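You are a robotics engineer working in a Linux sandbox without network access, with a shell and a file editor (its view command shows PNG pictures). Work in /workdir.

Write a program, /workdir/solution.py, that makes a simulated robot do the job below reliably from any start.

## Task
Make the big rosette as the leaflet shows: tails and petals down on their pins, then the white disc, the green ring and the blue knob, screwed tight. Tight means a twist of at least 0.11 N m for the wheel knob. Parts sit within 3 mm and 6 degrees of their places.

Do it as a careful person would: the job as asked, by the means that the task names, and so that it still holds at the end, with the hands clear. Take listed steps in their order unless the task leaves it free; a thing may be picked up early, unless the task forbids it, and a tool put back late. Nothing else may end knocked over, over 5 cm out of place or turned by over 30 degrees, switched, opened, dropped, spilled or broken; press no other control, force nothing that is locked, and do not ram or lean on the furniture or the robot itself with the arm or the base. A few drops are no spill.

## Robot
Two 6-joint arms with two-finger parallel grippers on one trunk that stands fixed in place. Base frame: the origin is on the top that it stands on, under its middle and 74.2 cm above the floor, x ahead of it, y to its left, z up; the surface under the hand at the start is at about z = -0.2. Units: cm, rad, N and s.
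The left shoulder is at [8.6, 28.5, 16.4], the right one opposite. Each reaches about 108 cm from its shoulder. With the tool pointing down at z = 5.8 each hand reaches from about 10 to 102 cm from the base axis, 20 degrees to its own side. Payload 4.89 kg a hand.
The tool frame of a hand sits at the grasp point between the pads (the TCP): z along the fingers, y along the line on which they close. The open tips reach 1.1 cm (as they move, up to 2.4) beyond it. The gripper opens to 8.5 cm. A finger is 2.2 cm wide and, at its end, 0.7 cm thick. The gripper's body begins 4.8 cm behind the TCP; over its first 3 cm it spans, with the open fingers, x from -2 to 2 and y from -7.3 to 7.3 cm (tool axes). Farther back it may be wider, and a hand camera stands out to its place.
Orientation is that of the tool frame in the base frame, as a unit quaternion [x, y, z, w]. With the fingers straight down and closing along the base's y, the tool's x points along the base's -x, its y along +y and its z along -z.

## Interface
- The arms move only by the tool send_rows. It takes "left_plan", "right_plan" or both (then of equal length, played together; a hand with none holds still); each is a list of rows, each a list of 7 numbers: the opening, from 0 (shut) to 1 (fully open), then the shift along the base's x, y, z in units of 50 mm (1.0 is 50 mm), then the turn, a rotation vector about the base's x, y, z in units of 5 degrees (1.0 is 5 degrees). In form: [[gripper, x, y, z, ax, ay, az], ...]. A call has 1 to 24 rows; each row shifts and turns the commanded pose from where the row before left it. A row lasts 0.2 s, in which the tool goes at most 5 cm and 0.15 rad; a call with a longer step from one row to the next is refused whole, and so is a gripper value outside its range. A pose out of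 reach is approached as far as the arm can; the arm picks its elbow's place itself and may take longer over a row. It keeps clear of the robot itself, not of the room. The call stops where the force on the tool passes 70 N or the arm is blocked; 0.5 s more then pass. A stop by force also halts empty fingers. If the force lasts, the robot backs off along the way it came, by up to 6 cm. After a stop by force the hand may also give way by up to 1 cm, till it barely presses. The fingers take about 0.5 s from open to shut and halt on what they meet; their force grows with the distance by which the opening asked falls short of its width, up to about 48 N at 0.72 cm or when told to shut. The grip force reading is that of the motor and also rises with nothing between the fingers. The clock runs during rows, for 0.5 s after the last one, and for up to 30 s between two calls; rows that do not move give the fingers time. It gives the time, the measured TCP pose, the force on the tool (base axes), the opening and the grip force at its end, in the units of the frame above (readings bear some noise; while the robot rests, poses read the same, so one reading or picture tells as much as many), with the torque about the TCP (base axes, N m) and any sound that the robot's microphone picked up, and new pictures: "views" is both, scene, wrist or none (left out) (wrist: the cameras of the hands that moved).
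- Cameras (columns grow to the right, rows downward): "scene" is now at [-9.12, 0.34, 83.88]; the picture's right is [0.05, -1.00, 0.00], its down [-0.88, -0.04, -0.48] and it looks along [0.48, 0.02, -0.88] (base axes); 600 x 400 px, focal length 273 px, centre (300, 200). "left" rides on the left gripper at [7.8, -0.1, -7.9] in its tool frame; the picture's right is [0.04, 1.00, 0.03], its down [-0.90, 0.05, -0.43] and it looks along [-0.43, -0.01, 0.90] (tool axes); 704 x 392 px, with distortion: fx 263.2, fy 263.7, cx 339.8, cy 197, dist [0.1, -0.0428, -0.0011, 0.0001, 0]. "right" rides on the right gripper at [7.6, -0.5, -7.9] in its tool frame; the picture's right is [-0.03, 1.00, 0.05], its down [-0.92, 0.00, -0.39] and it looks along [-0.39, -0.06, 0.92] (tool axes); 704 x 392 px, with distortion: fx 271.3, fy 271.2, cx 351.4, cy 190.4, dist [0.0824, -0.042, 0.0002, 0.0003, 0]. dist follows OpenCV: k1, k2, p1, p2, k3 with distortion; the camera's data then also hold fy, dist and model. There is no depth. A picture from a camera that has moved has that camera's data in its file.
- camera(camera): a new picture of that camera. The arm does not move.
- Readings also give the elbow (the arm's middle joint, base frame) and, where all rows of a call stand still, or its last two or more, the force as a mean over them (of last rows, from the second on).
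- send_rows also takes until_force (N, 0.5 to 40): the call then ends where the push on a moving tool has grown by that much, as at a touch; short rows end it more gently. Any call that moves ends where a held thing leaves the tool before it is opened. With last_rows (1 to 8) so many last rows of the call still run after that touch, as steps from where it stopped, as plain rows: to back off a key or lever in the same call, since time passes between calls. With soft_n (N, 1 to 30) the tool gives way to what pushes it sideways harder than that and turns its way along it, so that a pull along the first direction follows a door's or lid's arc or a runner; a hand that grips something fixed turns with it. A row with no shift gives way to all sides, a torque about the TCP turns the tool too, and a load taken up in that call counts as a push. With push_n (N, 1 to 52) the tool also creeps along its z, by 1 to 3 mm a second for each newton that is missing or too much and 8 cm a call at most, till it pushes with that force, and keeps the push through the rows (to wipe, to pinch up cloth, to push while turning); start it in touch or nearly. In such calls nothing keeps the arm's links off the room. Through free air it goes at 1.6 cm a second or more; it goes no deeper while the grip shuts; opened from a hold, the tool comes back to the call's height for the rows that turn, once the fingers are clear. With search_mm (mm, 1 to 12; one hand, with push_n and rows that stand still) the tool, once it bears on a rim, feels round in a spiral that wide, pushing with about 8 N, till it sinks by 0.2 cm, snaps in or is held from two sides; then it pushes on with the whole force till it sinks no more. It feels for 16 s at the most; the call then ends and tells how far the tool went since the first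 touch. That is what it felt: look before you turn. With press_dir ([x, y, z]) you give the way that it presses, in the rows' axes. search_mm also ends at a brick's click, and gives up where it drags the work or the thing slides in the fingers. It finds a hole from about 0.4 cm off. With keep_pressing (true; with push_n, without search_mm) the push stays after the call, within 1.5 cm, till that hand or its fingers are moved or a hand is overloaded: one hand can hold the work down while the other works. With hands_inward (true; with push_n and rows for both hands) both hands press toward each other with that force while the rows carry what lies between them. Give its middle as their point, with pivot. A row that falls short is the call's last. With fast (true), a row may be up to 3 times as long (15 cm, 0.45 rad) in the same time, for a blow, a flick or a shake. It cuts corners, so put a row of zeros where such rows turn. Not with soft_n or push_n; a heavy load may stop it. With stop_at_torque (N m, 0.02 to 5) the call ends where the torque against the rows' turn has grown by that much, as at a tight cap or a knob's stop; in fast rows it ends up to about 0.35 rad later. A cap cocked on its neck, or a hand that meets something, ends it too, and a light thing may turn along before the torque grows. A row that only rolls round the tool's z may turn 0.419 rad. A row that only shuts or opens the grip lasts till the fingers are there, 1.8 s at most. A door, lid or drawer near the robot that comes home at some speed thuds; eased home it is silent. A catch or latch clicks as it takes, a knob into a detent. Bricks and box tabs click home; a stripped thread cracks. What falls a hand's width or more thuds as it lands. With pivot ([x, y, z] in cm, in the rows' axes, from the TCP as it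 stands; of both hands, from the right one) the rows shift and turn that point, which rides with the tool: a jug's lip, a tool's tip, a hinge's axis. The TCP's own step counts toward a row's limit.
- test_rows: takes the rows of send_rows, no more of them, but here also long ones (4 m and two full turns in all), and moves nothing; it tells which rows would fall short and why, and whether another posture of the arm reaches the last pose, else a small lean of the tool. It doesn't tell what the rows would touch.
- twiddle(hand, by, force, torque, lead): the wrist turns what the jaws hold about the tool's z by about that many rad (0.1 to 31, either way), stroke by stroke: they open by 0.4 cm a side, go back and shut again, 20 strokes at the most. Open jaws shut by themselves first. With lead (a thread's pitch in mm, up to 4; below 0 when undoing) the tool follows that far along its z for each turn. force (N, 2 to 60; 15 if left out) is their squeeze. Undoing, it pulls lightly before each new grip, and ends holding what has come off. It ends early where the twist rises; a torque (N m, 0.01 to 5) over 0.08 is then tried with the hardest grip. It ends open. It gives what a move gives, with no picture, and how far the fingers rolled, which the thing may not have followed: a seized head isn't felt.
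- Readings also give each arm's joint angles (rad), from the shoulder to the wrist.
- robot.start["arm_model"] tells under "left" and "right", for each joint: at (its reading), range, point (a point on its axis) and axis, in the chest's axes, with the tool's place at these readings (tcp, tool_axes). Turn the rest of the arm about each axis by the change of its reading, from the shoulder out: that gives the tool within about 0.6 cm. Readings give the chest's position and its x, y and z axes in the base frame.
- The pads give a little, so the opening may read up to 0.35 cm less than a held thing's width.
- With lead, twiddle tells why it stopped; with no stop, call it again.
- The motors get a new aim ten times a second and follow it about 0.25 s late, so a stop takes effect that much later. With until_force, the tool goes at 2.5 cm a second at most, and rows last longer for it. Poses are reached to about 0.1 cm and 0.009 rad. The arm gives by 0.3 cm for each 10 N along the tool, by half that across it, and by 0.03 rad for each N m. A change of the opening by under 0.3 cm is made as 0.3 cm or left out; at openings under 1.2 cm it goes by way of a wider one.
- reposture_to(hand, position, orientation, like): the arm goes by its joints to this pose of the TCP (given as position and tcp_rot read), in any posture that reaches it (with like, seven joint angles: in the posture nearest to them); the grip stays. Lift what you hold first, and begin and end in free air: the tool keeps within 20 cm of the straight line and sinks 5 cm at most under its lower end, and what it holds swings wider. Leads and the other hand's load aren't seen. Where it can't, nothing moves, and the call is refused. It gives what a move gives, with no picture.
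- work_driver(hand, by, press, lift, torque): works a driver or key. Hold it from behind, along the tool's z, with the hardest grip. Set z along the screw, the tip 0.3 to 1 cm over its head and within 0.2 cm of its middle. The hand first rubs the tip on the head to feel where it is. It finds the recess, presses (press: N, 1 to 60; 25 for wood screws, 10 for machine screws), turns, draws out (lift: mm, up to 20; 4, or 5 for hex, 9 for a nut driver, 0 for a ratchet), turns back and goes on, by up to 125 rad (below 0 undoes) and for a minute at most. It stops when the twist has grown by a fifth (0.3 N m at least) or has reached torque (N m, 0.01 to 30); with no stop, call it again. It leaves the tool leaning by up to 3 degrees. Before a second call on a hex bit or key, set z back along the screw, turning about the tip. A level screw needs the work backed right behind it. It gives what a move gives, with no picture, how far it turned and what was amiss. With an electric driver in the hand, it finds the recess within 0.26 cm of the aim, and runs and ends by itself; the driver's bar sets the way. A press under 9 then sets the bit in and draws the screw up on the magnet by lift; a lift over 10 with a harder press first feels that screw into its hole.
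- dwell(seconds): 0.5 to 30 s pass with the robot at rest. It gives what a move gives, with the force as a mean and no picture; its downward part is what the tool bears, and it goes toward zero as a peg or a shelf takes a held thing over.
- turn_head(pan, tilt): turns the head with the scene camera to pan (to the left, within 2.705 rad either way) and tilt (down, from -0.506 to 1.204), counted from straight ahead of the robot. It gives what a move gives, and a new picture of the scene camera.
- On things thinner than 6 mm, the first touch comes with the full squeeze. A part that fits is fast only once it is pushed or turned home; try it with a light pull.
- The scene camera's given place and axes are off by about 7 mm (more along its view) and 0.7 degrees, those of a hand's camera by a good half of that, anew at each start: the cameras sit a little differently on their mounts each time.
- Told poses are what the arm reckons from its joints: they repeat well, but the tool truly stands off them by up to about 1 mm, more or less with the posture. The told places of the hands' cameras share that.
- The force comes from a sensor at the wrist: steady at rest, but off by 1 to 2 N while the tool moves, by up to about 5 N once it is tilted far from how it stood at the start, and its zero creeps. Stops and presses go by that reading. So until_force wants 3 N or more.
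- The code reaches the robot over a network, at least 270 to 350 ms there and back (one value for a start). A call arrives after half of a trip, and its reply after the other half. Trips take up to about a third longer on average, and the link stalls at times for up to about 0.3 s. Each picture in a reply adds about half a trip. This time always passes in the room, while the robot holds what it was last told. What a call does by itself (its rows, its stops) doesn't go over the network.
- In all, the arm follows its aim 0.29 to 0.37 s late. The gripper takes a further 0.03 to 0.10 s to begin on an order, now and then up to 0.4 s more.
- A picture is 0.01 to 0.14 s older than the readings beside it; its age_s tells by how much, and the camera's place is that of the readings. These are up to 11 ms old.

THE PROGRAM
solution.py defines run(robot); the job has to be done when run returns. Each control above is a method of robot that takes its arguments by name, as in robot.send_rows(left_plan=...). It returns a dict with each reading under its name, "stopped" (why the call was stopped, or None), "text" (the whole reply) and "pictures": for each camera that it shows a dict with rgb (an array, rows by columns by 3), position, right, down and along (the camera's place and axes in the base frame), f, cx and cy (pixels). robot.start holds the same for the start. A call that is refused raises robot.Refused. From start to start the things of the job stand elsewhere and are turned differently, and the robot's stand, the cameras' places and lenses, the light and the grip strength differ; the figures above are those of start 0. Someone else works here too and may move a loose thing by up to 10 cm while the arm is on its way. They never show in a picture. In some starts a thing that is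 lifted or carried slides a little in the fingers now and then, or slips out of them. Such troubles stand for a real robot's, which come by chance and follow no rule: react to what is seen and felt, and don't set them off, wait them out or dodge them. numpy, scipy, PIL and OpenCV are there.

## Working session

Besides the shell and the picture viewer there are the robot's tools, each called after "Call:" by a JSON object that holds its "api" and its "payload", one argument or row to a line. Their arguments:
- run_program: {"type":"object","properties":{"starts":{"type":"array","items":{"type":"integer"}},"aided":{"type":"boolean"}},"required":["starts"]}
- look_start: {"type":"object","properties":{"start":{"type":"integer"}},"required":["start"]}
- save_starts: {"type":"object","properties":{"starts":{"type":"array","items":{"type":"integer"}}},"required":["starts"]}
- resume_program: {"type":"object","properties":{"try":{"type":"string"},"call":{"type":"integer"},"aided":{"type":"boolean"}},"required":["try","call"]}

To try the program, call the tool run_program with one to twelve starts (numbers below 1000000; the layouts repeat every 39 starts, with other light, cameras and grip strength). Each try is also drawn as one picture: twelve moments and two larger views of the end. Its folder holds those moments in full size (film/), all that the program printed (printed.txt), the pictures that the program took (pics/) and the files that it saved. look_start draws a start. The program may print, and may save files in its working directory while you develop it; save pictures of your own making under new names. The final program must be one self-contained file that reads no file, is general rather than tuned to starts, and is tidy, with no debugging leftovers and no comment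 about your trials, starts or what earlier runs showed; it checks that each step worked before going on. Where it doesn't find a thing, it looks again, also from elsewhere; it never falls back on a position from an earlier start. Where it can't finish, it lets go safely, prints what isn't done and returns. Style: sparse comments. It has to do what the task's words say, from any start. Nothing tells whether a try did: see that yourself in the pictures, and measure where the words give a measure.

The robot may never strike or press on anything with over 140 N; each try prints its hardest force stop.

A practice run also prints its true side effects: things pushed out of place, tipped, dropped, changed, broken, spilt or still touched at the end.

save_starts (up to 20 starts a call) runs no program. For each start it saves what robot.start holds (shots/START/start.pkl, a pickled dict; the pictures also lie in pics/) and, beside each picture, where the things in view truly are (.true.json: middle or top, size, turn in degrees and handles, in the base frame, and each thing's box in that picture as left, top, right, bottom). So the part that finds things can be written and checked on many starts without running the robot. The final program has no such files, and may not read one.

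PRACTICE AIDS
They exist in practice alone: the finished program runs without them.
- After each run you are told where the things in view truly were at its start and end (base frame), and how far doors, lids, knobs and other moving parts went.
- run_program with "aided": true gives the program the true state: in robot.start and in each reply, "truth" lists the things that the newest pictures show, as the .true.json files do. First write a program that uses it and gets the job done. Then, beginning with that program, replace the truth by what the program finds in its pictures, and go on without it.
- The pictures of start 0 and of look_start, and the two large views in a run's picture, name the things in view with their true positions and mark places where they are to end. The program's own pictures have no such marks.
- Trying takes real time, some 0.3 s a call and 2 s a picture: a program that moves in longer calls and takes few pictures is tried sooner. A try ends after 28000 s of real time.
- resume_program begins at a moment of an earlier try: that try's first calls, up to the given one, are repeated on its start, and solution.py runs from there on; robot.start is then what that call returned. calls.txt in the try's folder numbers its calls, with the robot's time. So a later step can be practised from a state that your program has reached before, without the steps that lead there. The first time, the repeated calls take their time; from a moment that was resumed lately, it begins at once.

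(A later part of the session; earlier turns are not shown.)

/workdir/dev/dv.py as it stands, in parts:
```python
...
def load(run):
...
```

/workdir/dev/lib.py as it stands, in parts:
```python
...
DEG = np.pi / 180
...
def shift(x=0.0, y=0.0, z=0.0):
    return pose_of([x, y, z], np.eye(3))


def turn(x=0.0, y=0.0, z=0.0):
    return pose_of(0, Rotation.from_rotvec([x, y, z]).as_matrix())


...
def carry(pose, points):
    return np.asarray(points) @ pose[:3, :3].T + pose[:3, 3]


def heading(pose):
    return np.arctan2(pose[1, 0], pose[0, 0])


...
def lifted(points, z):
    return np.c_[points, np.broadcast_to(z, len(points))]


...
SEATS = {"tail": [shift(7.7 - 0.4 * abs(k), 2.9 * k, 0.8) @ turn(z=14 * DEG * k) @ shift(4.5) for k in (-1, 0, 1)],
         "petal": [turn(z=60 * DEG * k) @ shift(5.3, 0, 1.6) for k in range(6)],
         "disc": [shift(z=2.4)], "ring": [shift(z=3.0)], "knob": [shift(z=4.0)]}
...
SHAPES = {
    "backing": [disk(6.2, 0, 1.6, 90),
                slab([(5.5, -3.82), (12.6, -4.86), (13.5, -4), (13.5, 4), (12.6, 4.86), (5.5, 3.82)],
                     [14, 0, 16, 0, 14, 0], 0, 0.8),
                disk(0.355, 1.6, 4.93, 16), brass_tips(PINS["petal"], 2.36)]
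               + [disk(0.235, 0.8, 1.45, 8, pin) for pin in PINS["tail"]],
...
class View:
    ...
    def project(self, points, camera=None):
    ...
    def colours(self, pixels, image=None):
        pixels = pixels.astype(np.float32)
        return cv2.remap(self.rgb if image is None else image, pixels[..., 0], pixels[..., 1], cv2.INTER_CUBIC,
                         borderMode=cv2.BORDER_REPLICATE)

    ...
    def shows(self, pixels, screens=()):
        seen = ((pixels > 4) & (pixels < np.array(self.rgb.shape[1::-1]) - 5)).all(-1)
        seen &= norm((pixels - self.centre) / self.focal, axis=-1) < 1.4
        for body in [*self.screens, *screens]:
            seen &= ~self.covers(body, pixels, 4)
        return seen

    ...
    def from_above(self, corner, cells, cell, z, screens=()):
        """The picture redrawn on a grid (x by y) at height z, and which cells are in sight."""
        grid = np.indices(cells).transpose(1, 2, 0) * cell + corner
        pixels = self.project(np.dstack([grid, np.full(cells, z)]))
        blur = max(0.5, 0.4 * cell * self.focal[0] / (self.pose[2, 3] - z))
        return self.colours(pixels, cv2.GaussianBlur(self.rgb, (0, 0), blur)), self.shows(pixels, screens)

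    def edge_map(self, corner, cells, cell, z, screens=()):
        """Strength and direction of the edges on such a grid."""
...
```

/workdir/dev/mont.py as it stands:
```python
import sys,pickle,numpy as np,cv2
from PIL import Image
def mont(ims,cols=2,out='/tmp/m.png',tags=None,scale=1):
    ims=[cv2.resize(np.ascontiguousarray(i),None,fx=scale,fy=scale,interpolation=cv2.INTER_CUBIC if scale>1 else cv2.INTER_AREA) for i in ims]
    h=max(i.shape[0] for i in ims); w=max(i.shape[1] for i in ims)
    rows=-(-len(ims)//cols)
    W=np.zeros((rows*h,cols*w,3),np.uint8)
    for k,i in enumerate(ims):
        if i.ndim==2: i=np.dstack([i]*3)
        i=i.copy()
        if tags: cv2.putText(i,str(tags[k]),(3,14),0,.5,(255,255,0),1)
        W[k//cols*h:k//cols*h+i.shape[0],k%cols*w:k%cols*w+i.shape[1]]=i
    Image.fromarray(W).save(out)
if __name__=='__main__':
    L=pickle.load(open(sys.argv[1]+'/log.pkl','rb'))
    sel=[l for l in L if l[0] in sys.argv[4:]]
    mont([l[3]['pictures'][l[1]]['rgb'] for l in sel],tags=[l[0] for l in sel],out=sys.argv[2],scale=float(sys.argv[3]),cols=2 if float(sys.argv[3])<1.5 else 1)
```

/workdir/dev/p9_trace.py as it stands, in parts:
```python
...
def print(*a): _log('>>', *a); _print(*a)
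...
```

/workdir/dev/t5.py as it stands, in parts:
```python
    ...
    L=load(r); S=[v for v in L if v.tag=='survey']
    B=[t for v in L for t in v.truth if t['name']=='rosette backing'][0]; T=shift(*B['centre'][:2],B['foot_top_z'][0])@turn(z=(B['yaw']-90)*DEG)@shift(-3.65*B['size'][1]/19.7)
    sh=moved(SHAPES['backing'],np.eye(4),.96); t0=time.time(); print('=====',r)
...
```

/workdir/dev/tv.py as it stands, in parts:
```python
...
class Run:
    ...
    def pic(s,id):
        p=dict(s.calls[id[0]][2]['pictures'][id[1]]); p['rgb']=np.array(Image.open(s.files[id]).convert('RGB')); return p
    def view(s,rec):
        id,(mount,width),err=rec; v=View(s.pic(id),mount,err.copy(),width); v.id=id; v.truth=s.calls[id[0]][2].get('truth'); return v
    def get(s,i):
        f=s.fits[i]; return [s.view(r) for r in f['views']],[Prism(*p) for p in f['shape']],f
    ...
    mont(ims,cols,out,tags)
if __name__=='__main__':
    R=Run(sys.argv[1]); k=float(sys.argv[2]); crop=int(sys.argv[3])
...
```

Call:
{"api": "run_program", "payload": {
  "starts": [1,2,4,6,7,9,10,11],
  "aided": true
}}

```text
start 1: the program ran to its end; ended at 124 s after 45 calls; force stops 0; side effects: none; picture: runs/007_start1/film.png
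truly, at the start (base frame, cm): rosette backing middle [27.7, 2.9, 1.6], turned -57.0 degrees; rosette petal middle [29.2, -25.0, 0.9], turned -94.0 degrees; rosette petal middle [28.4, -35.3, 0.9], turned -94.0 degrees; rosette petal middle [37.5, -25.7, 0.9], turned -94.0 degrees; rosette petal middle [36.7, -35.9, 0.9], turned -94.0 degrees; rosette petal middle [45.7, -26.3, 0.9], turned -94.0 degrees; rosette petal middle [44.1, -37.1, 0.9], turned -78.0 degrees; rosette tail middle [31.6, 41.1, 1.0], turned 175.0 degrees; rosette tail middle [29.3, 35.7, 1.0], turned -9.0 degrees; rosette tail middle [30.5, 29.3, 1.0], turned 175.0 degrees; rosette disc middle [45.2, 34.2, 0.6], turned 44.0 degrees; rosette ring middle [44.2, 23.5, 0.3], turned 102.0 degrees; wheel knob middle [28.3, 22.2, 0.5], turned -13.0 degrees; big rosette leaflet middle [62.7, 1.9, 12.5], turned -91.0 degrees; rosette parts tray middle [37.2, 30.5, 0.1], turned -95.0 degrees; petal tray middle [37.1, -30.8, 0.1], turned -94.0 degrees
truly, at the end (base frame, cm): rosette backing middle [27.7, 2.9, 1.6], turned -57.0 degrees; rosette petal middle [29.2, -25.0, 0.9], turned -94.0 degrees; rosette petal middle [28.4, -35.3, 0.9], turned -94.0 degrees; rosette petal middle [37.5, -25.7, 0.9], turned -94.0 degrees; rosette petal middle [36.7, -35.9, 0.9], turned -94.0 degrees; rosette petal middle [45.7, -26.3, 0.9], turned -94.0 degrees; rosette petal middle [44.1, -37.1, 0.9], turned -78.0 degrees; rosette tail middle [31.6, 41.1, 1.0], turned 175.0 degrees; rosette tail middle [29.3, 35.7, 1.0], turned -9.0 degrees; rosette tail middle [30.5, 29.3, 1.0], turned 175.0 degrees; rosette disc middle [45.2, 34.2, 0.6], turned 44.0 degrees; rosette ring middle [44.2, 23.5, 0.3], turned 102.0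 degrees; wheel knob middle [28.3, 22.2, 0.5], turned -13.0 degrees; big rosette leaflet middle [62.7, 1.9, 12.5], turned -91.0 degrees; white t-shirt middle [39.7, -53.8, 2.5], its own corners (two of the hem, then the upper outer ends) [[31.7, -54.1, -0.6], [39.0, -53.4, -0.6], [44.4, -63.7, -0.6], [34.3, -46.0, -0.6]], the middle of its top edge [48.0, -56.2, -0.2], 20% lying open; rosette parts tray middle [37.2, 30.5, 0.1], turned -95.0 degrees
calls 45 cpu 5

start 2: the program ran to its end; ended at 119 s after 45 calls; force stops 0; side effects: none; picture: runs/007_start2/film.png
truly, at the start (base frame, cm): rosette backing middle [47.7, 7.9, 1.8], turned -177.0 degrees; rosette petal middle [29.8, -15.5, 0.9], turned -98.0 degrees; rosette petal middle [28.2, -27.0, 0.9], turned -98.0 degrees; rosette petal middle [37.7, -16.5, 0.9], turned -98.0 degrees; rosette petal middle [35.5, -29.0, 0.9], turned -156.0 degrees; rosette petal middle [45.4, -18.4, 0.9], turned 77.0 degrees; rosette petal middle [44.4, -30.8, 0.9], turned 97.0 degrees; rosette tail middle [39.4, 41.3, 0.9], turned -5.0 degrees; rosette tail middle [42.0, 47.3, 0.9], turned 158.0 degrees; rosette tail middle [38.2, 36.3, 0.9], turned 173.0 degrees; rosette disc middle [52.5, 40.5, 0.6], turned -108.0 degrees; rosette ring middle [52.0, 29.6, 0.3], turned 46.0 degrees; wheel knob middle [34.5, 30.7, 0.5], turned 133.0 degrees; petal tray middle [36.9, -22.3, 0.1], turned -98.0 degrees; big rosette leaflet middle [66.0, 7.3, 12.6], turned -97.0 degrees; rosette parts tray middle [44.5, 37.2, 0.1], turned -97.0 degrees
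truly, at the end (base frame, cm): rosette backing middle [47.7, 7.9, 1.8], turned -177.0 degrees; rosette petal middle [29.8, -15.5, 0.9], turned -98.0 degrees; rosette petal middle [28.2, -27.0, 0.9], turned -98.0 degrees; rosette petal middle [37.7, -16.5, 0.9], turned -98.0 degrees; rosette petal middle [35.5, -29.0, 0.9], turned -156.0 degrees; rosette petal middle [45.4, -18.4, 0.9], turned 77.0 degrees; rosette petal middle [44.4, -30.8, 0.9], turned 97.0 degrees; rosette tail middle [39.4, 41.3, 0.9], turned -5.0 degrees; rosette tail middle [42.0, 47.3, 0.9], turned 158.0 degrees; rosette tail middle [38.2, 36.3, 0.9], turned 173.0 degrees; rosette disc middle [52.5, 40.5, 0.6], turned -108.0 degrees; rosette ring middle [52.0, 29.6, 0.3], turned 46.0 degrees; wheel knob middle [34.5, 30.7, 0.5], turned 133.0 degrees; big rosette leaflet middle [66.0, 7.3, 12.6], turned -97.0 degrees; white t-shirt middle [37.3, -45.7, 2.5], its own corners (two of the hem, then the upper outer ends) [[29.4, -45.2, -0.5], [36.7, -45.3, -0.5], [41.0, -56.1, -0.5], [32.8, -37.4, -0.5]], the middle of its top edge [45.4, -49.0, -0.1], 20% lying open; petal tray middle [36.9, -22.3, 0.1], turned -98.0 degrees
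calls 45 cpu 5

start 4: the program ran to its end; ended at 121 s after 44 calls; force stops 0; side effects: none; picture: runs/007_start4/film.png
truly, at the start (base frame, cm): rosette backing middle [41.3, 7.7, 2.0], turned -12.0 degrees; rosette petal middle [29.3, -19.6, 1.2], turned 66.0 degrees; rosette petal middle [29.3, -28.0, 1.2], turned 120.0 degrees; rosette petal middle [37.4, -19.4, 1.2], turned -95.0 degrees; rosette petal middle [38.6, -27.7, 1.2], turned -83.0 degrees; rosette petal middle [46.0, -16.2, 1.2], turned -83.0 degrees; rosette petal middle [47.3, -26.6, 1.2], turned -83.0 degrees; rosette tail middle [28.2, 42.3, 1.1], turned 175.0 degrees; rosette tail middle [26.4, 36.8, 1.1], turned 157.0 degrees; rosette disc middle [40.5, 43.3, 0.8], turned 122.0 degrees; rosette ring middle [41.7, 27.7, 0.5], turned 123.0 degrees; wheel knob middle [25.1, 30.5, 0.7], turned -82.0 degrees; big rosette leaflet middle [62.4, 9.8, 12.8], turned -88.0 degrees; petal tray middle [37.9, -22.5, 0.3], turned -83.0 degrees
truly, at the end (base frame, cm): rosette backing middle [41.3, 7.7, 2.0], turned -12.0 degrees; rosette petal middle [29.3, -19.6, 1.2], turned 66.0 degrees; rosette petal middle [29.3, -28.0, 1.2], turned 120.0 degrees; rosette petal middle [37.4, -19.4, 1.2], turned -95.0 degrees; rosette petal middle [38.6, -27.7, 1.2], turned -83.0 degrees; rosette petal middle [46.0, -16.2, 1.2], turned -83.0 degrees; rosette petal middle [47.3, -26.6, 1.2], turned -83.0 degrees; rosette tail middle [28.8, 48.1, 1.1], turned 175.0 degrees; rosette tail middle [28.2, 42.3, 1.1], turned 175.0 degrees; rosette tail middle [26.4, 36.8, 1.1], turned 157.0 degrees; rosette disc middle [40.5, 43.3, 0.8], turned 122.0 degrees; rosette ring middle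 [41.7, 27.7, 0.5], turned 123.0 degrees; wheel knob middle [25.1, 30.5, 0.7], turned -82.0 degrees; big rosette leaflet middle [62.4, 9.8, 12.8], turned -88.0 degrees; white t-shirt middle [42.4, -47.1, 2.7], its own corners (two of the hem, then the upper outer ends) [[34.5, -47.8, -0.4], [41.6, -46.7, -0.4], [47.6, -56.7, -0.4], [36.6, -39.6, -0.4]], the middle of its top edge [50.8, -49.0, 0.0], 20% lying open; petal tray middle [37.9, -22.5, 0.3], turned -83.0 degrees
setback at call 36 the knob is out of reach
calls 44 cpu 5

start 6: the program ran to its end; ended at 27 s after 9 calls; force stops 0; side effects: none; picture: runs/007_start6/film.png
truly, at the start (base frame, cm): rosette backing middle [30.2, 17.6, 1.8], turned 110.0 degrees; rosette petal middle [28.3, -13.6, 0.9], turned -58.0 degrees; rosette petal middle [26.7, -23.4, 0.9], turned 175.0 degrees; rosette petal middle [35.4, -11.1, 0.9], turned 90.0 degrees; rosette petal middle [34.9, -23.2, 0.9], turned -93.0 degrees; rosette petal middle [43.2, -12.6, 0.9], turned -93.0 degrees; rosette petal middle [42.6, -23.7, 0.9], turned -93.0 degrees; rosette tail middle [31.6, 50.9, 0.9], turned -178.0 degrees; rosette tail middle [31.8, 45.2, 0.9], turned -178.0 degrees; rosette tail middle [31.9, 39.6, 0.9], turned -178.0 degrees; rosette disc middle [46.0, 46.8, 0.6], turned 97.0 degrees; rosette ring middle [44.2, 32.3, 0.3], turned 29.0 degrees; big rosette leaflet middle [62.1, 13.3, 12.6], turned -96.0 degrees; petal tray middle [35.2, -17.7, 0.1], turned -93.0 degrees; rosette parts tray middle [38.2, 41.5, 0.1], turned -88.0 degrees
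truly, at the end (base frame, cm): rosette backing middle [30.2, 17.6, 1.8], turned 110.0 degrees; rosette petal middle [28.3, -13.6, 0.9], turned -58.0 degrees; rosette petal middle [26.7, -23.4, 0.9], turned 175.0 degrees; rosette petal middle [35.4, -11.1, 0.9], turned 90.0 degrees; rosette petal middle [34.9, -23.2, 0.9], turned -93.0 degrees; rosette petal middle [43.2, -12.6, 0.9], turned -93.0 degrees; rosette petal middle [42.6, -23.7, 0.9], turned -93.0 degrees; rosette tail middle [31.6, 50.9, 0.9], turned -178.0 degrees; rosette tail middle [31.8, 45.2, 0.9], turned -178.0 degrees; rosette tail middle [31.9, 39.6, 0.9], turned -178.0 degrees; rosette disc middle [46.0, 46.8, 0.6], turned 97.0 degrees; rosette ring middle [44.2, 32.3, 0.3], turned 29.0 degrees; wheel knob middle [18.2, 32.8, 0.0], turned -104.0 degrees; rosette parts tray middle [38.2, 41.5, 0.1], turned -88.0 degrees; big rosette leaflet middle [62.1, 13.3, 12.6], turned -96.0 degrees; petal tray middle [35.2, -17.7, 0.1], turned -93.0 degrees
setback at call 9 the right arm is held up
ost recent call last):
  File "solution.py", line 825, in run
    try: _run(_Spy(robot))
         ~~~~^^^^^^^^^^^^^
  File "solution.py", line 749, in run
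    job.prepare()
    ~~~~~~~~~~~^^
  File "solution.py", line 613, in prepare
    self.calibrate(self.right, views[1], 0.03)
    ~~~~~~~~~~~~~~^^^^^^^^^^^^^^^^^^^^^^^^^^^^
  File "solution.py", line 604, in calibrate
    views.append(arm.look(centre @ turn(z=angle * DEG - roll) @ overhead(x, y, z, pitch * DEG)))
                 ~~~~~~~~^^^^^^^^^^^^^^^^^^^^^^^^^^^^^^^^^^^^^^^^^^^^^^^^^^^^^^^^^^^^^^^^^^^^^^
  File "solution.py", line 499, in look
    reply = self.go(*poses, pace=pace, views="wrist") if poses else self.robot.camera(camera=self.side)
            ~~~~~~~^^^^^^^^^^^^^^^^^^^^^^^^^^^^^^^^^^
  File "solution.py", line 495, in go
    raise Setback(f"the {self.side} arm is held up")
<run_path>.Setback: the right arm is held up

calls 9 cpu 1

start 7: the program ran to its end; ended at 122 s after 43 calls; force stops 0; side effects: none; picture: runs/007_start7/film.png
truly, at the start (base frame, cm): rosette backing middle [32.2, 7.6, 1.6], turned -33.0 degrees; rosette petal middle [30.1, -12.9, 0.8], turned -93.0 degrees; rosette petal middle [30.7, -22.3, 0.8], turned 127.0 degrees; rosette petal middle [38.6, -13.3, 0.8], turned -93.0 degrees; rosette petal middle [38.1, -24.1, 0.8], turned -93.0 degrees; rosette petal middle [47.1, -12.5, 0.8], turned 8.0 degrees; rosette petal middle [46.5, -24.5, 0.8], turned -93.0 degrees; rosette tail middle [31.7, 48.4, 0.8], turned 169.0 degrees; rosette tail middle [30.7, 42.4, 0.8], turned -179.0 degrees; rosette tail middle [30.7, 36.1, 0.8], turned -179.0 degrees; rosette disc middle [43.4, 45.6, 0.4], turned 6.0 degrees; rosette ring middle [46.3, 28.9, 0.1], turned -112.0 degrees; wheel knob middle [26.8, 26.7, 0.3], turned -162.0 degrees; big rosette leaflet middle [65.2, 9.9, 12.4], turned -93.0 degrees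; rosette parts tray middle [37.7, 38.2, -0.1], turned -89.0 degrees; petal tray middle [38.3, -18.7, -0.1], turned -93.0 degrees
truly, at the end (base frame, cm): rosette backing middle [32.2, 7.6, 1.6], turned -33.0 degrees; rosette petal middle [30.1, -12.9, 0.8], turned -93.0 degrees; rosette petal middle [30.7, -22.3, 0.8], turned 127.0 degrees; rosette petal middle [38.6, -13.3, 0.8], turned -93.0 degrees; rosette petal middle [38.1, -24.1, 0.8], turned -93.0 degrees; rosette petal middle [47.1, -12.5, 0.8], turned 8.0 degrees; rosette petal middle [46.5, -24.5, 0.8], turned -93.0 degrees; rosette tail middle [31.7, 48.4, 0.8], turned 169.0 degrees; rosette tail middle [30.7, 42.4, 0.8], turned -179.0 degrees; rosette tail middle [30.7, 36.1, 0.8], turned -179.0 degrees; rosette disc middle [43.4, 45.6, 0.4], turned 6.0 degrees; rosette ring middle [46.3, 28.9, 0.1], turned -112.0 degrees; wheel knob middle [26.8, 26.7, 0.3], turned -162.0 degrees; big rosette leaflet middle [65.2, 9.9, 12.4], turned -93.0 degrees; white t-shirt middle [39.7, -44.8, 2.3], its own corners (two of the hem, then the upper outer ends) [[31.8, -44.8, -0.7], [39.0, -44.4, -0.7], [44.0, -54.9, -0.8], [34.7, -36.8, -0.8]], the middle of its top edge [48.0, -47.6, -0.4], 20% lying open; petal tray middle [38.3, -18.7, -0.1], turned -93.0 degrees
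setback at call 35 the blue knob is not in sight
calls 43 cpu 5

start 9: the program ran to its end; ended at 119 s after 44 calls; force stops 0; side effects: none; picture: runs/007_start9/film.png
truly, at the start (base frame, cm): rosette backing middle [35.6, 9.2, 1.9], turned 110.0 degrees; rosette petal middle [31.8, -19.7, 1.0], turned -76.0 degrees; rosette petal middle [34.3, -31.8, 1.0], turned 101.0 degrees; rosette petal middle [40.0, -18.5, 1.0], turned -109.0 degrees; rosette petal middle [41.9, -29.0, 1.0], turned 87.0 degrees; rosette petal middle [46.3, -13.6, 1.0], turned 110.0 degrees; rosette petal middle [49.4, -26.2, 1.0], turned -76.0 degrees; rosette tail middle [26.2, 44.7, 1.2], turned -3.0 degrees; rosette tail middle [23.7, 32.0, 1.2], turned -144.0 degrees; rosette tail middle [23.2, 39.1, 1.2], turned -174.0 degrees; rosette disc middle [37.3, 40.5, 0.8], turned -16.0 degrees; rosette ring middle [40.6, 29.0, 0.5], turned 84.0 degrees; wheel knob middle [22.9, 24.1, 0.7], turned -105.0 degrees; big rosette leaflet middle [61.0, 11.6, 12.8], turned -83.0 degrees; petal tray middle [40.6, -23.0, 0.2], turned -76.0 degrees; rosette parts tray middle [31.8, 35.1, 0.3], turned -85.0 degrees
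truly, at the end (base frame, cm): rosette backing middle [35.6, 9.2, 1.9], turned 110.0 degrees; rosette petal middle [31.8, -19.7, 1.0], turned -76.0 degrees; rosette petal middle [34.3, -31.8, 1.0], turned 101.0 degrees; rosette petal middle [40.0, -18.5, 1.0], turned -109.0 degrees; rosette petal middle [41.9, -29.0, 1.0], turned 87.0 degrees; rosette petal middle [46.3, -13.6, 1.0], turned 110.0 degrees; rosette petal middle [49.4, -26.2, 1.0], turned -76.0 degrees; rosette tail middle [26.2, 44.7, 1.2], turned -3.0 degrees; rosette tail middle [23.7, 32.0, 1.2], turned -144.0 degrees; rosette tail middle [23.2, 39.1, 1.2], turned -174.0 degrees; rosette disc middle [37.3, 40.5, 0.8], turned -16.0 degrees; rosette ring middle [40.6, 29.0, 0.5], turned 84.0 degrees; wheel knob middle [22.9, 24.1, 0.7], turned -105.0 degrees; big rosette leaflet middle [61.0, 11.6, 12.8], turned -83.0 degrees; white t-shirt middle [45.6, -46.7, 2.7], its own corners (two of the hem, then the upper outer ends) [[37.8, -48.1, -0.3], [44.8, -46.4, -0.3], [51.6, -55.9, -0.4], [39.2, -39.7, -0.4]], the middle of its top edge [54.2, -48.0, 0.0], 20% lying open; petal tray middle [40.6, -23.0, 0.2], turned -76.0 degrees
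setback at call 36 the knob is out of reach
calls 44 cpu 5

start 10: the program ran to its end; ended at 120 s after 44 calls; force stops 0; side effects: none; picture: runs/007_start10/film.png
truly, at the start (base frame, cm): rosette backing middle [38.3, 16.8, 1.5], turned -84.0 degrees; rosette petal middle [27.3, -11.4, 0.6], turned 92.0 degrees; rosette petal middle [28.6, -20.0, 0.6], turned -85.0 degrees; rosette petal middle [37.3, -10.5, 0.6], turned 88.0 degrees; rosette petal middle [37.0, -20.8, 0.6], turned 144.0 degrees; rosette petal middle [45.6, -5.5, 0.6], turned -78.0 degrees; rosette petal middle [45.8, -18.5, 0.6], turned -85.0 degrees; rosette tail middle [23.8, 53.1, 0.6], turned -154.0 degrees; rosette tail middle [25.8, 47.4, 0.6], turned -171.0 degrees; rosette tail middle [26.7, 41.6, 0.6], turned -171.0 degrees; rosette disc middle [37.4, 52.9, 0.3], turned 140.0 degrees; rosette ring middle [40.6, 36.6, 0.0], turned -27.0 degrees; wheel knob middle [23.0, 35.9, 0.2], turned -89.0 degrees; big rosette leaflet middle [61.2, 17.6, 12.3], turned -88.0 degrees; petal tray middle [36.8, -13.7, -0.2], turned -85.0 degrees; rosette parts tray middle [32.8, 44.4, -0.2], turned -81.0 degrees
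truly, at the end (base frame, cm): rosette backing middle [38.3, 16.8, 1.5], turned -84.0 degrees; rosette petal middle [27.3, -11.4, 0.6], turned 92.0 degrees; rosette petal middle [28.6, -20.0, 0.6], turned -85.0 degrees; rosette petal middle [37.3, -10.5, 0.6], turned 88.0 degrees; rosette petal middle [37.0, -20.8, 0.6], turned 144.0 degrees; rosette petal middle [45.6, -5.5, 0.6], turned -78.0 degrees; rosette petal middle [45.8, -18.5, 0.6], turned -85.0 degrees; rosette tail middle [23.8, 53.1, 0.6], turned -154.0 degrees; rosette tail middle [25.8, 47.4, 0.6], turned -171.0 degrees; rosette tail middle [26.7, 41.6, 0.6], turned -171.0 degrees; rosette disc middle [37.4, 52.9, 0.3], turned 140.0 degrees; rosette ring middle [40.6, 36.6, 0.0], turned -27.0 degrees; wheel knob middle [23.0, 35.9, 0.2], turned -89.0 degrees; big rosette leaflet middle [61.2, 17.6, 12.3], turned -88.0 degrees; petal tray middle [36.8, -13.7, -0.2], turned -85.0 degrees; white t-shirt middle [40.7, -39.1, 2.2], its own corners (two of the hem, then the upper outer ends) [[32.8, -39.8, -0.8], [40.0, -38.7, -0.8], [45.9, -48.7, -0.8], [35.0, -31.5, -0.8]], the middle of its top edge [49.2, -41.1, -0.4], 20% lying open
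setback at call 36 the knob is out of reach
calls 44 cpu 5

start 11: the program ran to its end; ended at 33 s after 10 calls; force stops 0; side effects: none; picture: runs/007_start11/film.png
truly, at the start (base frame, cm): rosette backing middle [35.3, 7.7, 1.8], turned -31.0 degrees; rosette petal middle [29.3, -16.6, 1.0], turned -89.0 degrees; rosette petal middle [29.6, -26.8, 1.0], turned -89.0 degrees; rosette petal middle [37.4, -14.6, 1.0], turned -79.0 degrees; rosette petal middle [38.1, -26.6, 1.0], turned -89.0 degrees; rosette petal middle [46.8, -17.3, 1.0], turned 82.0 degrees; rosette petal middle [46.7, -26.3, 1.0], turned -89.0 degrees; rosette tail middle [27.7, 44.2, 1.1], turned 176.0 degrees; rosette tail middle [27.2, 38.1, 1.1], turned 176.0 degrees; rosette tail middle [28.5, 32.2, 1.1], turned 3.0 degrees; rosette disc middle [41.8, 37.8, 0.7], turned -75.0 degrees; rosette ring middle [41.0, 26.1, 0.4], turned -84.0 degrees; wheel knob middle [23.7, 23.6, 0.6], turned 0.0 degrees; big rosette leaflet middle [63.1, 10.0, 12.8], turned -88.0 degrees; rosette parts tray middle [33.6, 33.4, 0.2], turned -94.0 degrees; petal tray middle [38.0, -21.5, 0.2], turned -89.0 degrees
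truly, at the end (base frame, cm): rosette backing middle [29.8, 5.2, 1.8], turned -30.0 degrees; rosette petal middle [29.3, -16.6, 1.0], turned -89.0 degrees; rosette petal middle [29.6, -26.8, 1.0], turned -89.0 degrees; rosette petal middle [37.4, -14.6, 1.0], turned -79.0 degrees; rosette petal middle [38.1, -26.6, 1.0], turned -89.0 degrees; rosette petal middle [46.8, -17.3, 1.0], turned 82.0 degrees; rosette petal middle [46.7, -26.3, 1.0], turned -89.0 degrees; rosette tail middle [27.7, 44.2, 1.1], turned 176.0 degrees; rosette tail middle [27.2, 38.1, 1.1], turned 176.0 degrees; rosette tail middle [28.5, 32.2, 1.1], turned 3.0 degrees; rosette disc middle [41.8, 37.8, 0.7], turned -75.0 degrees; rosette ring middle [41.0, 26.1, 0.4], turned -84.0 degrees; wheel knob middle [23.7, 23.6, 0.6], turned 0.0 degrees; rosette parts tray middle [33.6, 33.4, 0.2], turned -94.0 degrees; big rosette leaflet middle [63.1, 10.0, 12.8], turned -88.0 degrees; petal tray middle [38.0, -21.5, 0.2], turned -89.0 degrees
setback at call 10 the cameras could not be calibrated
Traceback (most recent call last):
  File "solution.py", line 825, in run
    try: _run(_Spy(robot))
         ~~~~^^^^^^^^^^^^^
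  File "solution.py", line 749, in run
    job.prepare()
    ~~~~~~~~~~~^^
  File "solution.py", line 613, in prepare
    self.calibrate(self.right, views[1], 0.03)
    ~~~~~~~~~~~~~~^^^^^^^^^^^^^^^^^^^^^^^^^^^^
  File "solution.py", line 607, in calibrate
    raise Setback("the cameras could not be calibrated")
<run_path>.Setback: the cameras could not be calibrated

calls 10 cpu 1
```

```bash
cd /workdir; tail -3 runs/007_start6/trace.txt | cut -c1-420; grep -h " cal " runs/007_*/trace.txt | cut -c1-150 | sed 's/\[[0-9, ]*\] share/share/'; grep -h "fall short" runs/007_*/trace.txt | cut -c1-260 | head -5; for r in 1 2 4 7 9 10; do echo $r $(grep " find " runs/007_start$r/trace.txt | awk '{print $7}' | tr '\n' ' ') $(grep "^grasp" runs/007_start$r/trace.txt | sed 's/.*) //' | head -3); done; python3 - <<'E'
import sys; sys.path.insert(0,'/workdir/dev')
from tv import *
R=Run('007_start11')
for i,(n,k,r) in enumerate(R.calls):
    print(i,r['time'],r['right_position'],[t['centre'] for t in r.get('truth',[]) if t['name']=='rosette backing'])
E
```

```text
8 t24 calibrate/look/go r  p [29.05, 19.71, 9.01] w 8.53 F [-0.7, -0.2, -0.6] M [0.0, -0.07, 0.04] 
9 t26 calibrate/look/go r  p [25.35, 19.88, 8.99] w 8.53 F [0.1, -0.1, 0.1] M [0.03, 0.01, 0.0] {'right hand out of reach, approached as far as the arm can': 'row 3 (row 3: the arm would meet the other arm; short by 0.7 cm and 0.052 rad)'}
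!! SETBACK the right arm is held up
   cal share 0.83 size 0.9956 [30.54, 4.84, -0.75] -146.4 [-0.333, 0.076, 0.593, 0.001, 0.006, -0.001]
   cal share 0.84 size 0.9948 [30.56, 4.76, -0.63] -146.5 [0.443, -0.085, -0.276, -0.005, -0.001, 0.002]
   cal share 0.88 size 1.0341 [41.93, 17.21, -0.9] -173.9 [-0.204, 0.096, -0.18, 0.006, 0.001, 0.008]
   cal share 0.91 size 1.0023 [41.94, 17.24, -0.9] -173.9 [0.092, 0.271, 0.51, 0.005, -0.001, 0.0]
   cal share 0.10 size 0.9824 [36.68, 12.13, -1.15] -121.4 [0.393, -1.262, 0.497, 0.004, -0.001, -0.003]
   cal share 0.91 size 1.0181 [47.91, 4.28, -0.65] 92.5 [0.049, 0.025, 0.291, 0.0, -0.003, -0.0]
   cal share 0.91 size 0.9968 [47.9, 4.29, -0.66] 92.5 [0.454, -0.16, -0.034, -0.001, -0.004, -0.0]
   cal share 0.85 size 1.0325 [42.07, 11.3, -0.5] -102.5 [-0.326, 0.451, 0.861, -0.0, -0.005, -0.003]
   cal share 0.85 size 0.9973 [42.02, 11.3, -0.52] -102.5 [0.382, -0.105, -0.168, 0.004, -0.002, -0.002]
   cal share 0.90 size 1.0304 [34.1, 10.63, -0.92] -122.9 [-0.047, -0.088, -0.526, 0.007, -0.005, -0.003]
   cal share 0.88 size 0.9966 [34.07, 10.62, -0.89] -122.8 [0.087, -0.096, -0.098, 0.004, 0.004, 0.008]
   cal share 0.87 size 0.9826 [32.47, 8.05, -0.43] 20.2 [0.078, 0.045, -0.876, 0.004, -0.002, 0.007]
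   cal share 0.93 size 1.0002 [32.43, 8.04, -0.47] 20.2 [0.3, -0.344, 1.34, 0.0, -0.001, 0.006]
1 1.00 0.98 1.00 0.94 0.97 0.59 1.00 [1.14, 0.0, 2.54] [-1.0, 0.0, -0.0] [0.89, 0.0, 2.65] [-0.99, 0.0, -0.1] [1.14, 0.0, 2.54] [1.0, -0.0, -0.0]
2 1.00 0.98 1.00 0.91 0.95 0.90 1.00 [1.17, 0.0, 2.54] [-1.0, 0.0, -0.0] [1.17, 0.0, 2.54] [-1.0, 0.0, -0.0] [1.17, 0.0, 2.54] [-1.0, 0.0, -0.0]
4 1.00 0.97 1.00 0.98 0.94 0.86 0.90 [0.15, 0.0, 2.64] [-0.99, 0.0, -0.1] [0.94, 0.0, 2.64] [-0.99, 0.0, -0.1] [0.69, 0.0, 2.71] [-0.98, 0.0, -0.21]
7 1.00 1.00 0.98 0.98 0.88 1.00 [0.93, 0.0, 2.64] [-0.99, 0.0, -0.1] [1.18, 0.0, 2.54] [-1.0, 0.0, -0.0] [0.93, 0.0, 2.64] [-0.99, 0.0, -0.1]
9 1.00 0.98 1.00 0.97 0.95 0.63 1.00 [0.39, 0.0, 2.77] [-0.95, 0.0, -0.31] [1.63, 0.0, 2.72] [-0.98, 0.0, 0.21] [0.39, 0.0, 2.77] [-0.95, 0.0, -0.31]
10 1.00 0.99 1.00 0.96 0.87 0.62 0.98 [0.7, 0.0, 2.71] [-0.98, 0.0, -0.21] [0.7, 0.0, 2.71] [0.98, -0.0, 0.21] [0.7, 0.0, 2.71] [-0.98, 0.0, -0.21]
0 0.0 [61.68, -18.25, 28.17] [[35.3, 7.7, 1.8]]
1 3.1 [61.68, -18.24, 28.16] [[35.3, 7.7, 1.8]]
2 7.2 [33.05, -29.98, 31.94] [[35.3, 7.7, 1.8]]
3 10.7 [33.06, -29.98, 31.94] [[35.3, 7.7, 1.8]]
4 14.4 [38.89, 8.16, 15.37] [[35.3, 7.7, 1.8]]
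5 16.6 [38.96, 8.05, 8.42] [[29.8, 5.2, 1.8]]
6 20.9 [42.18, 9.73, 8.42] [[29.8, 5.2, 1.8]]
7 22.9 [37.11, 11.68, 8.38] [[29.8, 5.2, 1.8]]
8 25.6 [40.49, 15.37, 8.31] [[29.8, 5.2, 1.8]]
9 27.9 [34.77, 16.55, 8.36] [[29.8, 5.2, 1.8]]
10 32.1 [33.39, 13.21, 8.37] [[29.8, 5.2, 1.8]]
```

```bash
cd /workdir && cat > dev/t6.py <<'E'
from tv import *
ims=[];tags=[]
for s in (1,2,4,7,9,10):
    R=Run(f'007_start{s}'); row=[];row2=[]
    for i,f in enumerate(R.fits):
        if f['who']=='find' and f['share']>.55 and len(f['shape'][0][0]) in (48,36):
            vs,sh,_=R.get(i); v=vs[1]; c=f['pose'][:2,3]-7; z=f['pose'][2,3]+.9
            col,seen=v.from_above(c,(93,93),.15,z); st,d,_=v.edge_map(c,(93,93),.15,z)
            a=np.clip(col*110/col.mean(),0,255).astype(np.uint8); b=cv2.applyColorMap(np.clip(st/.05*255,0,255).astype(np.uint8),cv2.COLORMAP_JET)[...,::-1]
            ims.append(np.hstack([a,b])); tags.append(s)
mont(ims,3,tags=tags,scale=2.3)
E
python3 dev/t6.py
```

```text
(no output)
```

View /tmp/m.png

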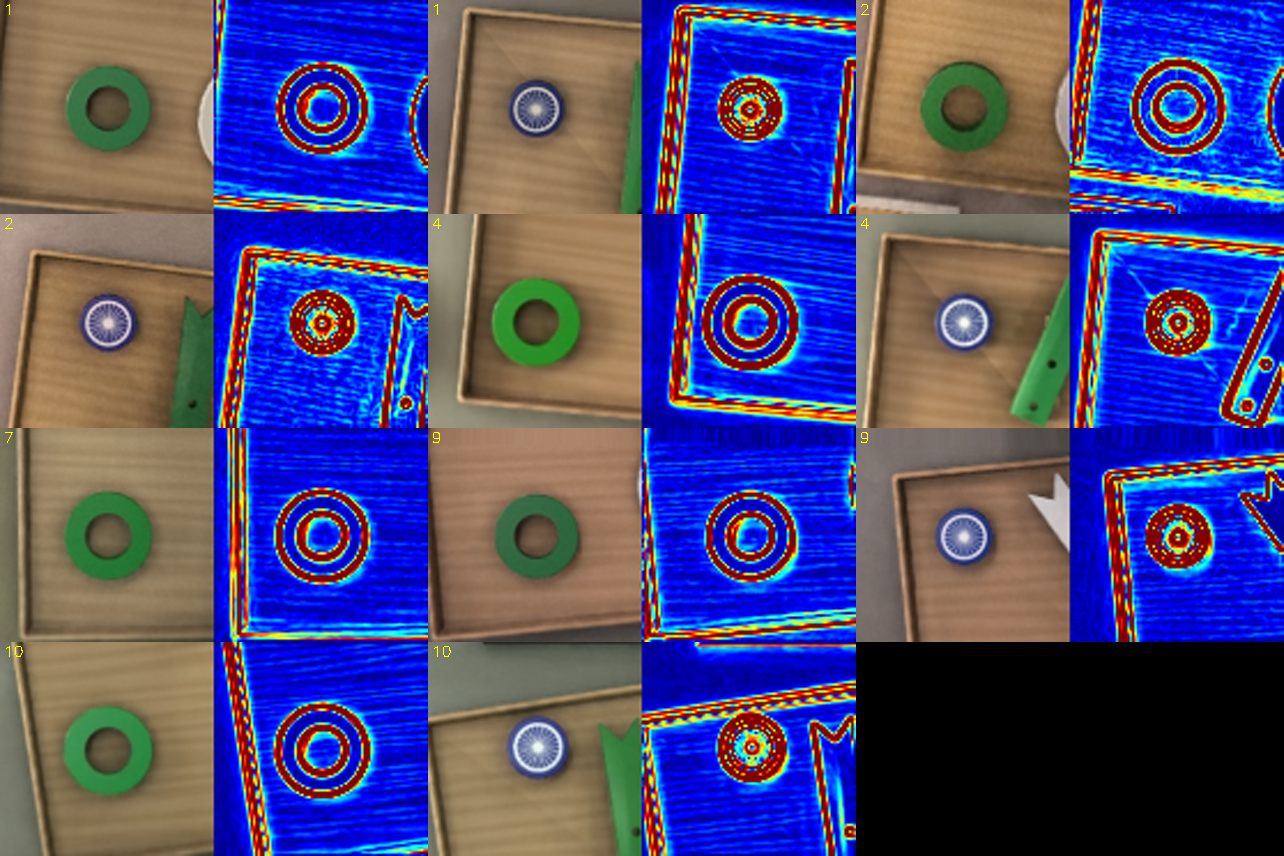

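```bash
cd /workdir && python3 - <<'E'
import sys; sys.path.insert(0,'/workdir/dev')
from tv import *
ims=[];tags=[]
for s in (1,2,7,10):
    R=Run(f'007_start{s}'); ids=sorted(R.files)[-3:]
    for id in ids: ims.append(R.pic(id)['rgb']); tags.append(s)
mont(ims,3,tags=tags,scale=.7)
import json
for s in range(20):
    T=json.load(open(glob.glob(f'/workdir/shots/{s}/pics/*scene.true.json')[0]))['things']
    L=[t for t in T if 'leaflet' in t['name']]; B=[t for t in T if 'backing' in t['name']]
    if L and B:
        L=L[0];B=B[0]; n=np.array([np.cos((L['yaw']+90)*DEG),np.sin((L['yaw']+90)*DEG)]); d=np.array([np.cos((B['yaw']-90)*DEG),np.sin((B['yaw']-90)*DEG)])
        c=np.array(B['centre'][:2])-3.5*d; foot=np.array(L['centre'][:2])@n-L['size'][1]/2
        print(s,L['size'],round(foot-c@n,1),round(foot-(c+17*d)@n,1),end=' | ')
E
```

```text
0 [42.0, 19.3, 26.5] 23.9 15.9 | 1 [42.0, 19.3, 26.5] 22.5 36.6 | 2 [42.0, 19.3, 26.5] 8.0 10.9 | 3 [42.0, 19.3, 26.5] 17.3 34.3 | 4 [42.0, 19.3, 26.5] 10.7 14.8 | 5 [42.0, 19.3, 26.5] 14.3 30.6 | 6 [42.0, 19.3, 26.5] 25.7 10.4 | 7 [42.0, 19.3, 26.5] 21.4 29.9 | 8 [42.0, 19.3, 26.5] 20.6 3.7 | 9 [42.0, 19.3, 26.5] 19.3 2.7 | 10 [42.0, 19.3, 26.5] 9.8 26.7 | 11 [42.0, 19.3, 26.5] 16.3 25.6 | 12 [42.0, 19.3, 26.5] 25.8 29.9 | 13 [42.0, 19.3, 26.5] 17.8 8.1 | 14 [42.0, 19.3, 26.5] 15.9 32.1 | 15 [42.0, 19.3, 26.5] 16.7 19.1 | 16 [42.0, 19.3, 26.5] 24.6 15.6 | 17 [42.0, 19.3, 26.5] 13.6 30.6 | 18 [42.0, 19.3, 26.5] 21.4 4.4 | 19 [42.0, 19.3, 26.5] 16.4 17.3 | 
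```

View /tmp/m.png

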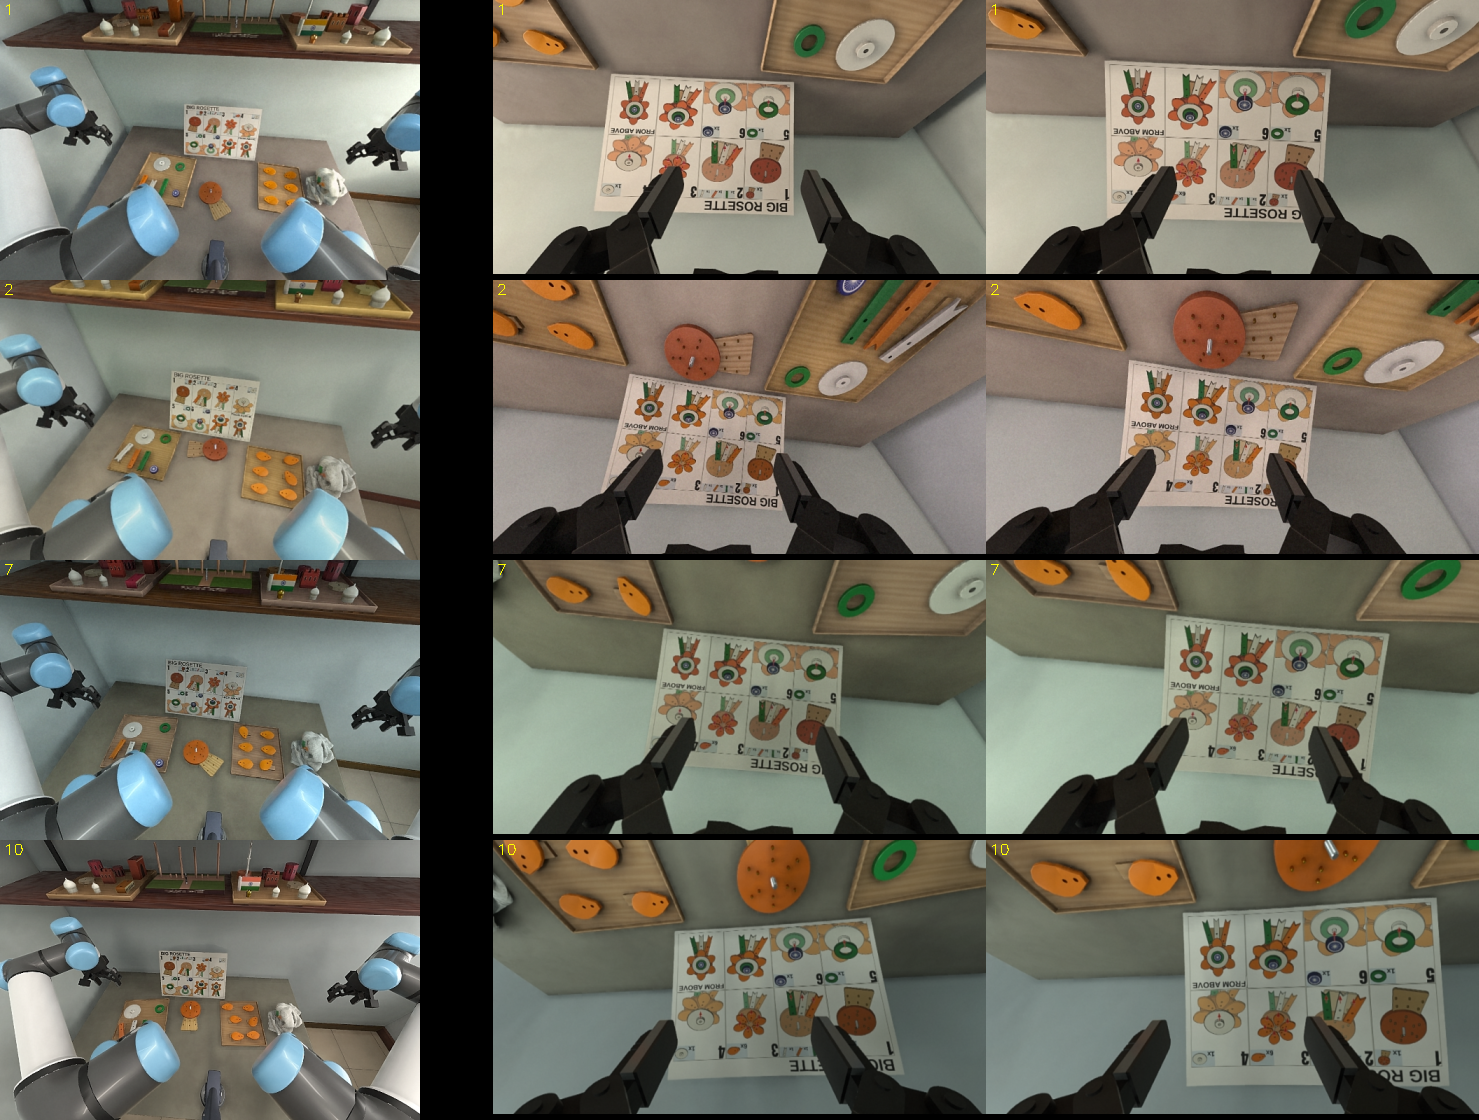

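```bash
cd /workdir && python3 - <<'E'
import sys; sys.path.insert(0,'/workdir/dev')
from tv import *
import json
R=Run('007_start10'); print([(t['name'],t['centre'],t.get('size')) for t in R.calls[-3][2]['truth'] if t['centre'][2]>20][:6])
p=R.calls[-3][2]['pictures']['scene']; print(p)
def rect(t): 
    w,h=t['size'][:2]; return carry(shift(*t['centre'])@turn(z=t['yaw']*DEG),[(a*w/2,b*h/2,0) for a,b in((1,1),(-1,1),(-1,-1),(1,-1))])[:,:2].astype(np.float32)
for s in range(20):
    T={}
    for f in glob.glob(f'/workdir/shots/{s}/pics/*.true.json'):
        for t in json.load(open(f))['things']: T[t['name']]=t
    B=T['rosette backing']; k=B['size'][1]/19.7; P=shift(*B['centre'])@turn(z=(B['yaw']-90)*DEG)@shift(-3.65*k)
    o=[]
    for kind in('tail','petal'):
        pts=np.vstack([carry(P,k*carry(S,lifted(SHAPES[kind][0].corners,0))) for S in SEATS[kind]])[:,:2]
        o.append([round(min(-cv2.pointPolygonTest(rect(T[n]),tuple(map(float,q)),True) for q in pts),1) if n in T else None for n in('rosette parts tray','petal tray','big rosette leaflet')])
    print(s,P[:2,3].round(),round(heading(P)/DEG),o)
E
```

```text
[]
{'position': array([-7.68,  0.82, 85.59]), 'right': array([ 0.098, -0.995,  0.   ]), 'down': array([-0.747, -0.074, -0.661]), 'along': array([ 0.658,  0.065, -0.75 ]), 'f': 227.4, 'cx': 300.0, 'cy': 200.0, 'age_s': 0.033, 'id': (42, 'scene')}
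0 [29.  7.] -60 [[16.1, 1.5, 11.0], [5.8, 10.8, 15.5]]
1 [31.  5.] -147 [[12.6, 10.3, 25.2], [3.6, 15.5, 14.9]]
2 [48.  4.] 93 [[1.5, 20.3, 4.6], [10.4, 6.8, -0.1]]
3 [34. 11.] -174 [[5.9, 15.2, 23.0], [3.1, 13.5, 9.2]]
4 [42. 11.] -102 [[None, 3.8, 8.4], [None, 13.3, 2.2]]
5 [38.  9.] -169 [[14.5, 5.7, 18.9], [6.5, 7.9, 6.1]]
6 [27. 16.] 20 [[0.0, 20.4, 8.2], [2.6, 13.0, 17.9]]
7 [34. 11.] -123 [[15.2, -0.3, 21.1], [4.4, 9.5, 12.6]]
8 [31.  5.] -9 [[3.6, 12.1, 3.9], [2.6, 12.2, 12.3]]
9 [32.  8.] 20 [[2.7, 16.5, 2.4], [4.6, 13.0, 11.1]]
10 [42. 17.] -174 [[7.0, 11.5, 15.4], [6.4, 10.4, 0.9]]
11 [37. 11.] -121 [[11.3, 4.5, 16.4], [0.4, 13.6, 8.1]]
12 [30.  1.] -109 [[20.7, 1.6, 23.6], [6.2, 10.7, 17.5]]
13 [33.  8.] -51 [[16.5, 2.6, 3.9], [6.4, 11.5, 9.6]]
14 [35. 14.] 166 [[8.4, 11.9, 20.3], [10.5, 5.8, 8.1]]
15 [37.  7.] -97 [[17.6, 3.8, 12.9], [4.0, 12.1, 9.1]]
16 [30.  7.] -64 [[11.8, 5.1, 10.9], [1.7, 14.5, 16.2]]
17 [41.  8.] 171 [[10.1, 14.3, 19.3], [5.9, 11.7, 5.4]]
18 [30.  5.] -3 [[8.5, 12.7, 4.8], [8.0, 11.9, 13.1]]
19 [38.  7.] 95 [[-1.6, 24.6, 11.2], [6.8, 11.3, 9.0]]
```

```bash
cd /workdir && cat > dev/t7.py <<'E'
from tv import *
from scipy.optimize import minimize
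V=[]
for s in (1,2,4,7,9,10):
    R=Run(f'007_start{s}'); rec=[r for f in R.fits for r in f['views'] if r[0][1]=='left'][-1]
    for id in sorted(R.files)[-2:]:
        v=R.view((id,rec[1],rec[2])); L=[t for t in v.truth if 'leaflet' in t['name']][0]
        v.L=shift(*L['centre'][:2],L['foot_top_z'][0])@turn(z=L['yaw']*DEG); v.s=s; V.append(v)
def rectify(v,off,lean,cell=.1):
    g=np.mgrid[33:-2:-cell,-24:24:cell]; P=np.dstack([g[1],g[0],0*g[0]])
    px=v.project(carry(v.L@shift(0,off)@turn(x=lean*DEG),P)); return v.colours(px),v.shows(px)
def cost(x):
    A=[];M=[]
    for v in V:
        c,m=rectify(v,*x,.25); g=np.log(c.mean(2).clip(5)); A.append((cv2.GaussianBlur(g,(0,0),1)-cv2.GaussianBlur(g,(0,0),6))*m); M.append(m)
    return -(np.mean(A,0)**2).mean()*1e3
if __name__=='__main__':
    r=minimize(cost,[-9.6,63],method='Nelder-Mead',options=dict(xatol=.05,fatol=.01)); print(r.x)
    C=[rectify(v,*r.x,.05) for v in V]
    im=sum(c/c[m].mean(0)*m[...,None] for c,m in C)/(sum(m for c,m in C)[...,None]+1e-6); im=np.clip(im*150,0,255).astype(np.uint8).copy()
    for x in range(-24,25,2): cv2.putText(im,str(x),((x+24)*20-6,698),0,.35,(0,0,255)); cv2.line(im,((x+24)*20,680),((x+24)*20,686),(0,0,255))
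    for y in range(0,33,2): cv2.putText(im,str(y),(2,(33-y)*20+3),0,.35,(0,0,255)); cv2.line(im,(20,(33-y)*20),(28,(33-y)*20),(0,0,255))
    mont([im],1)
E
python3 dev/t7.py
```

```text
[-9.807 60.399]
```

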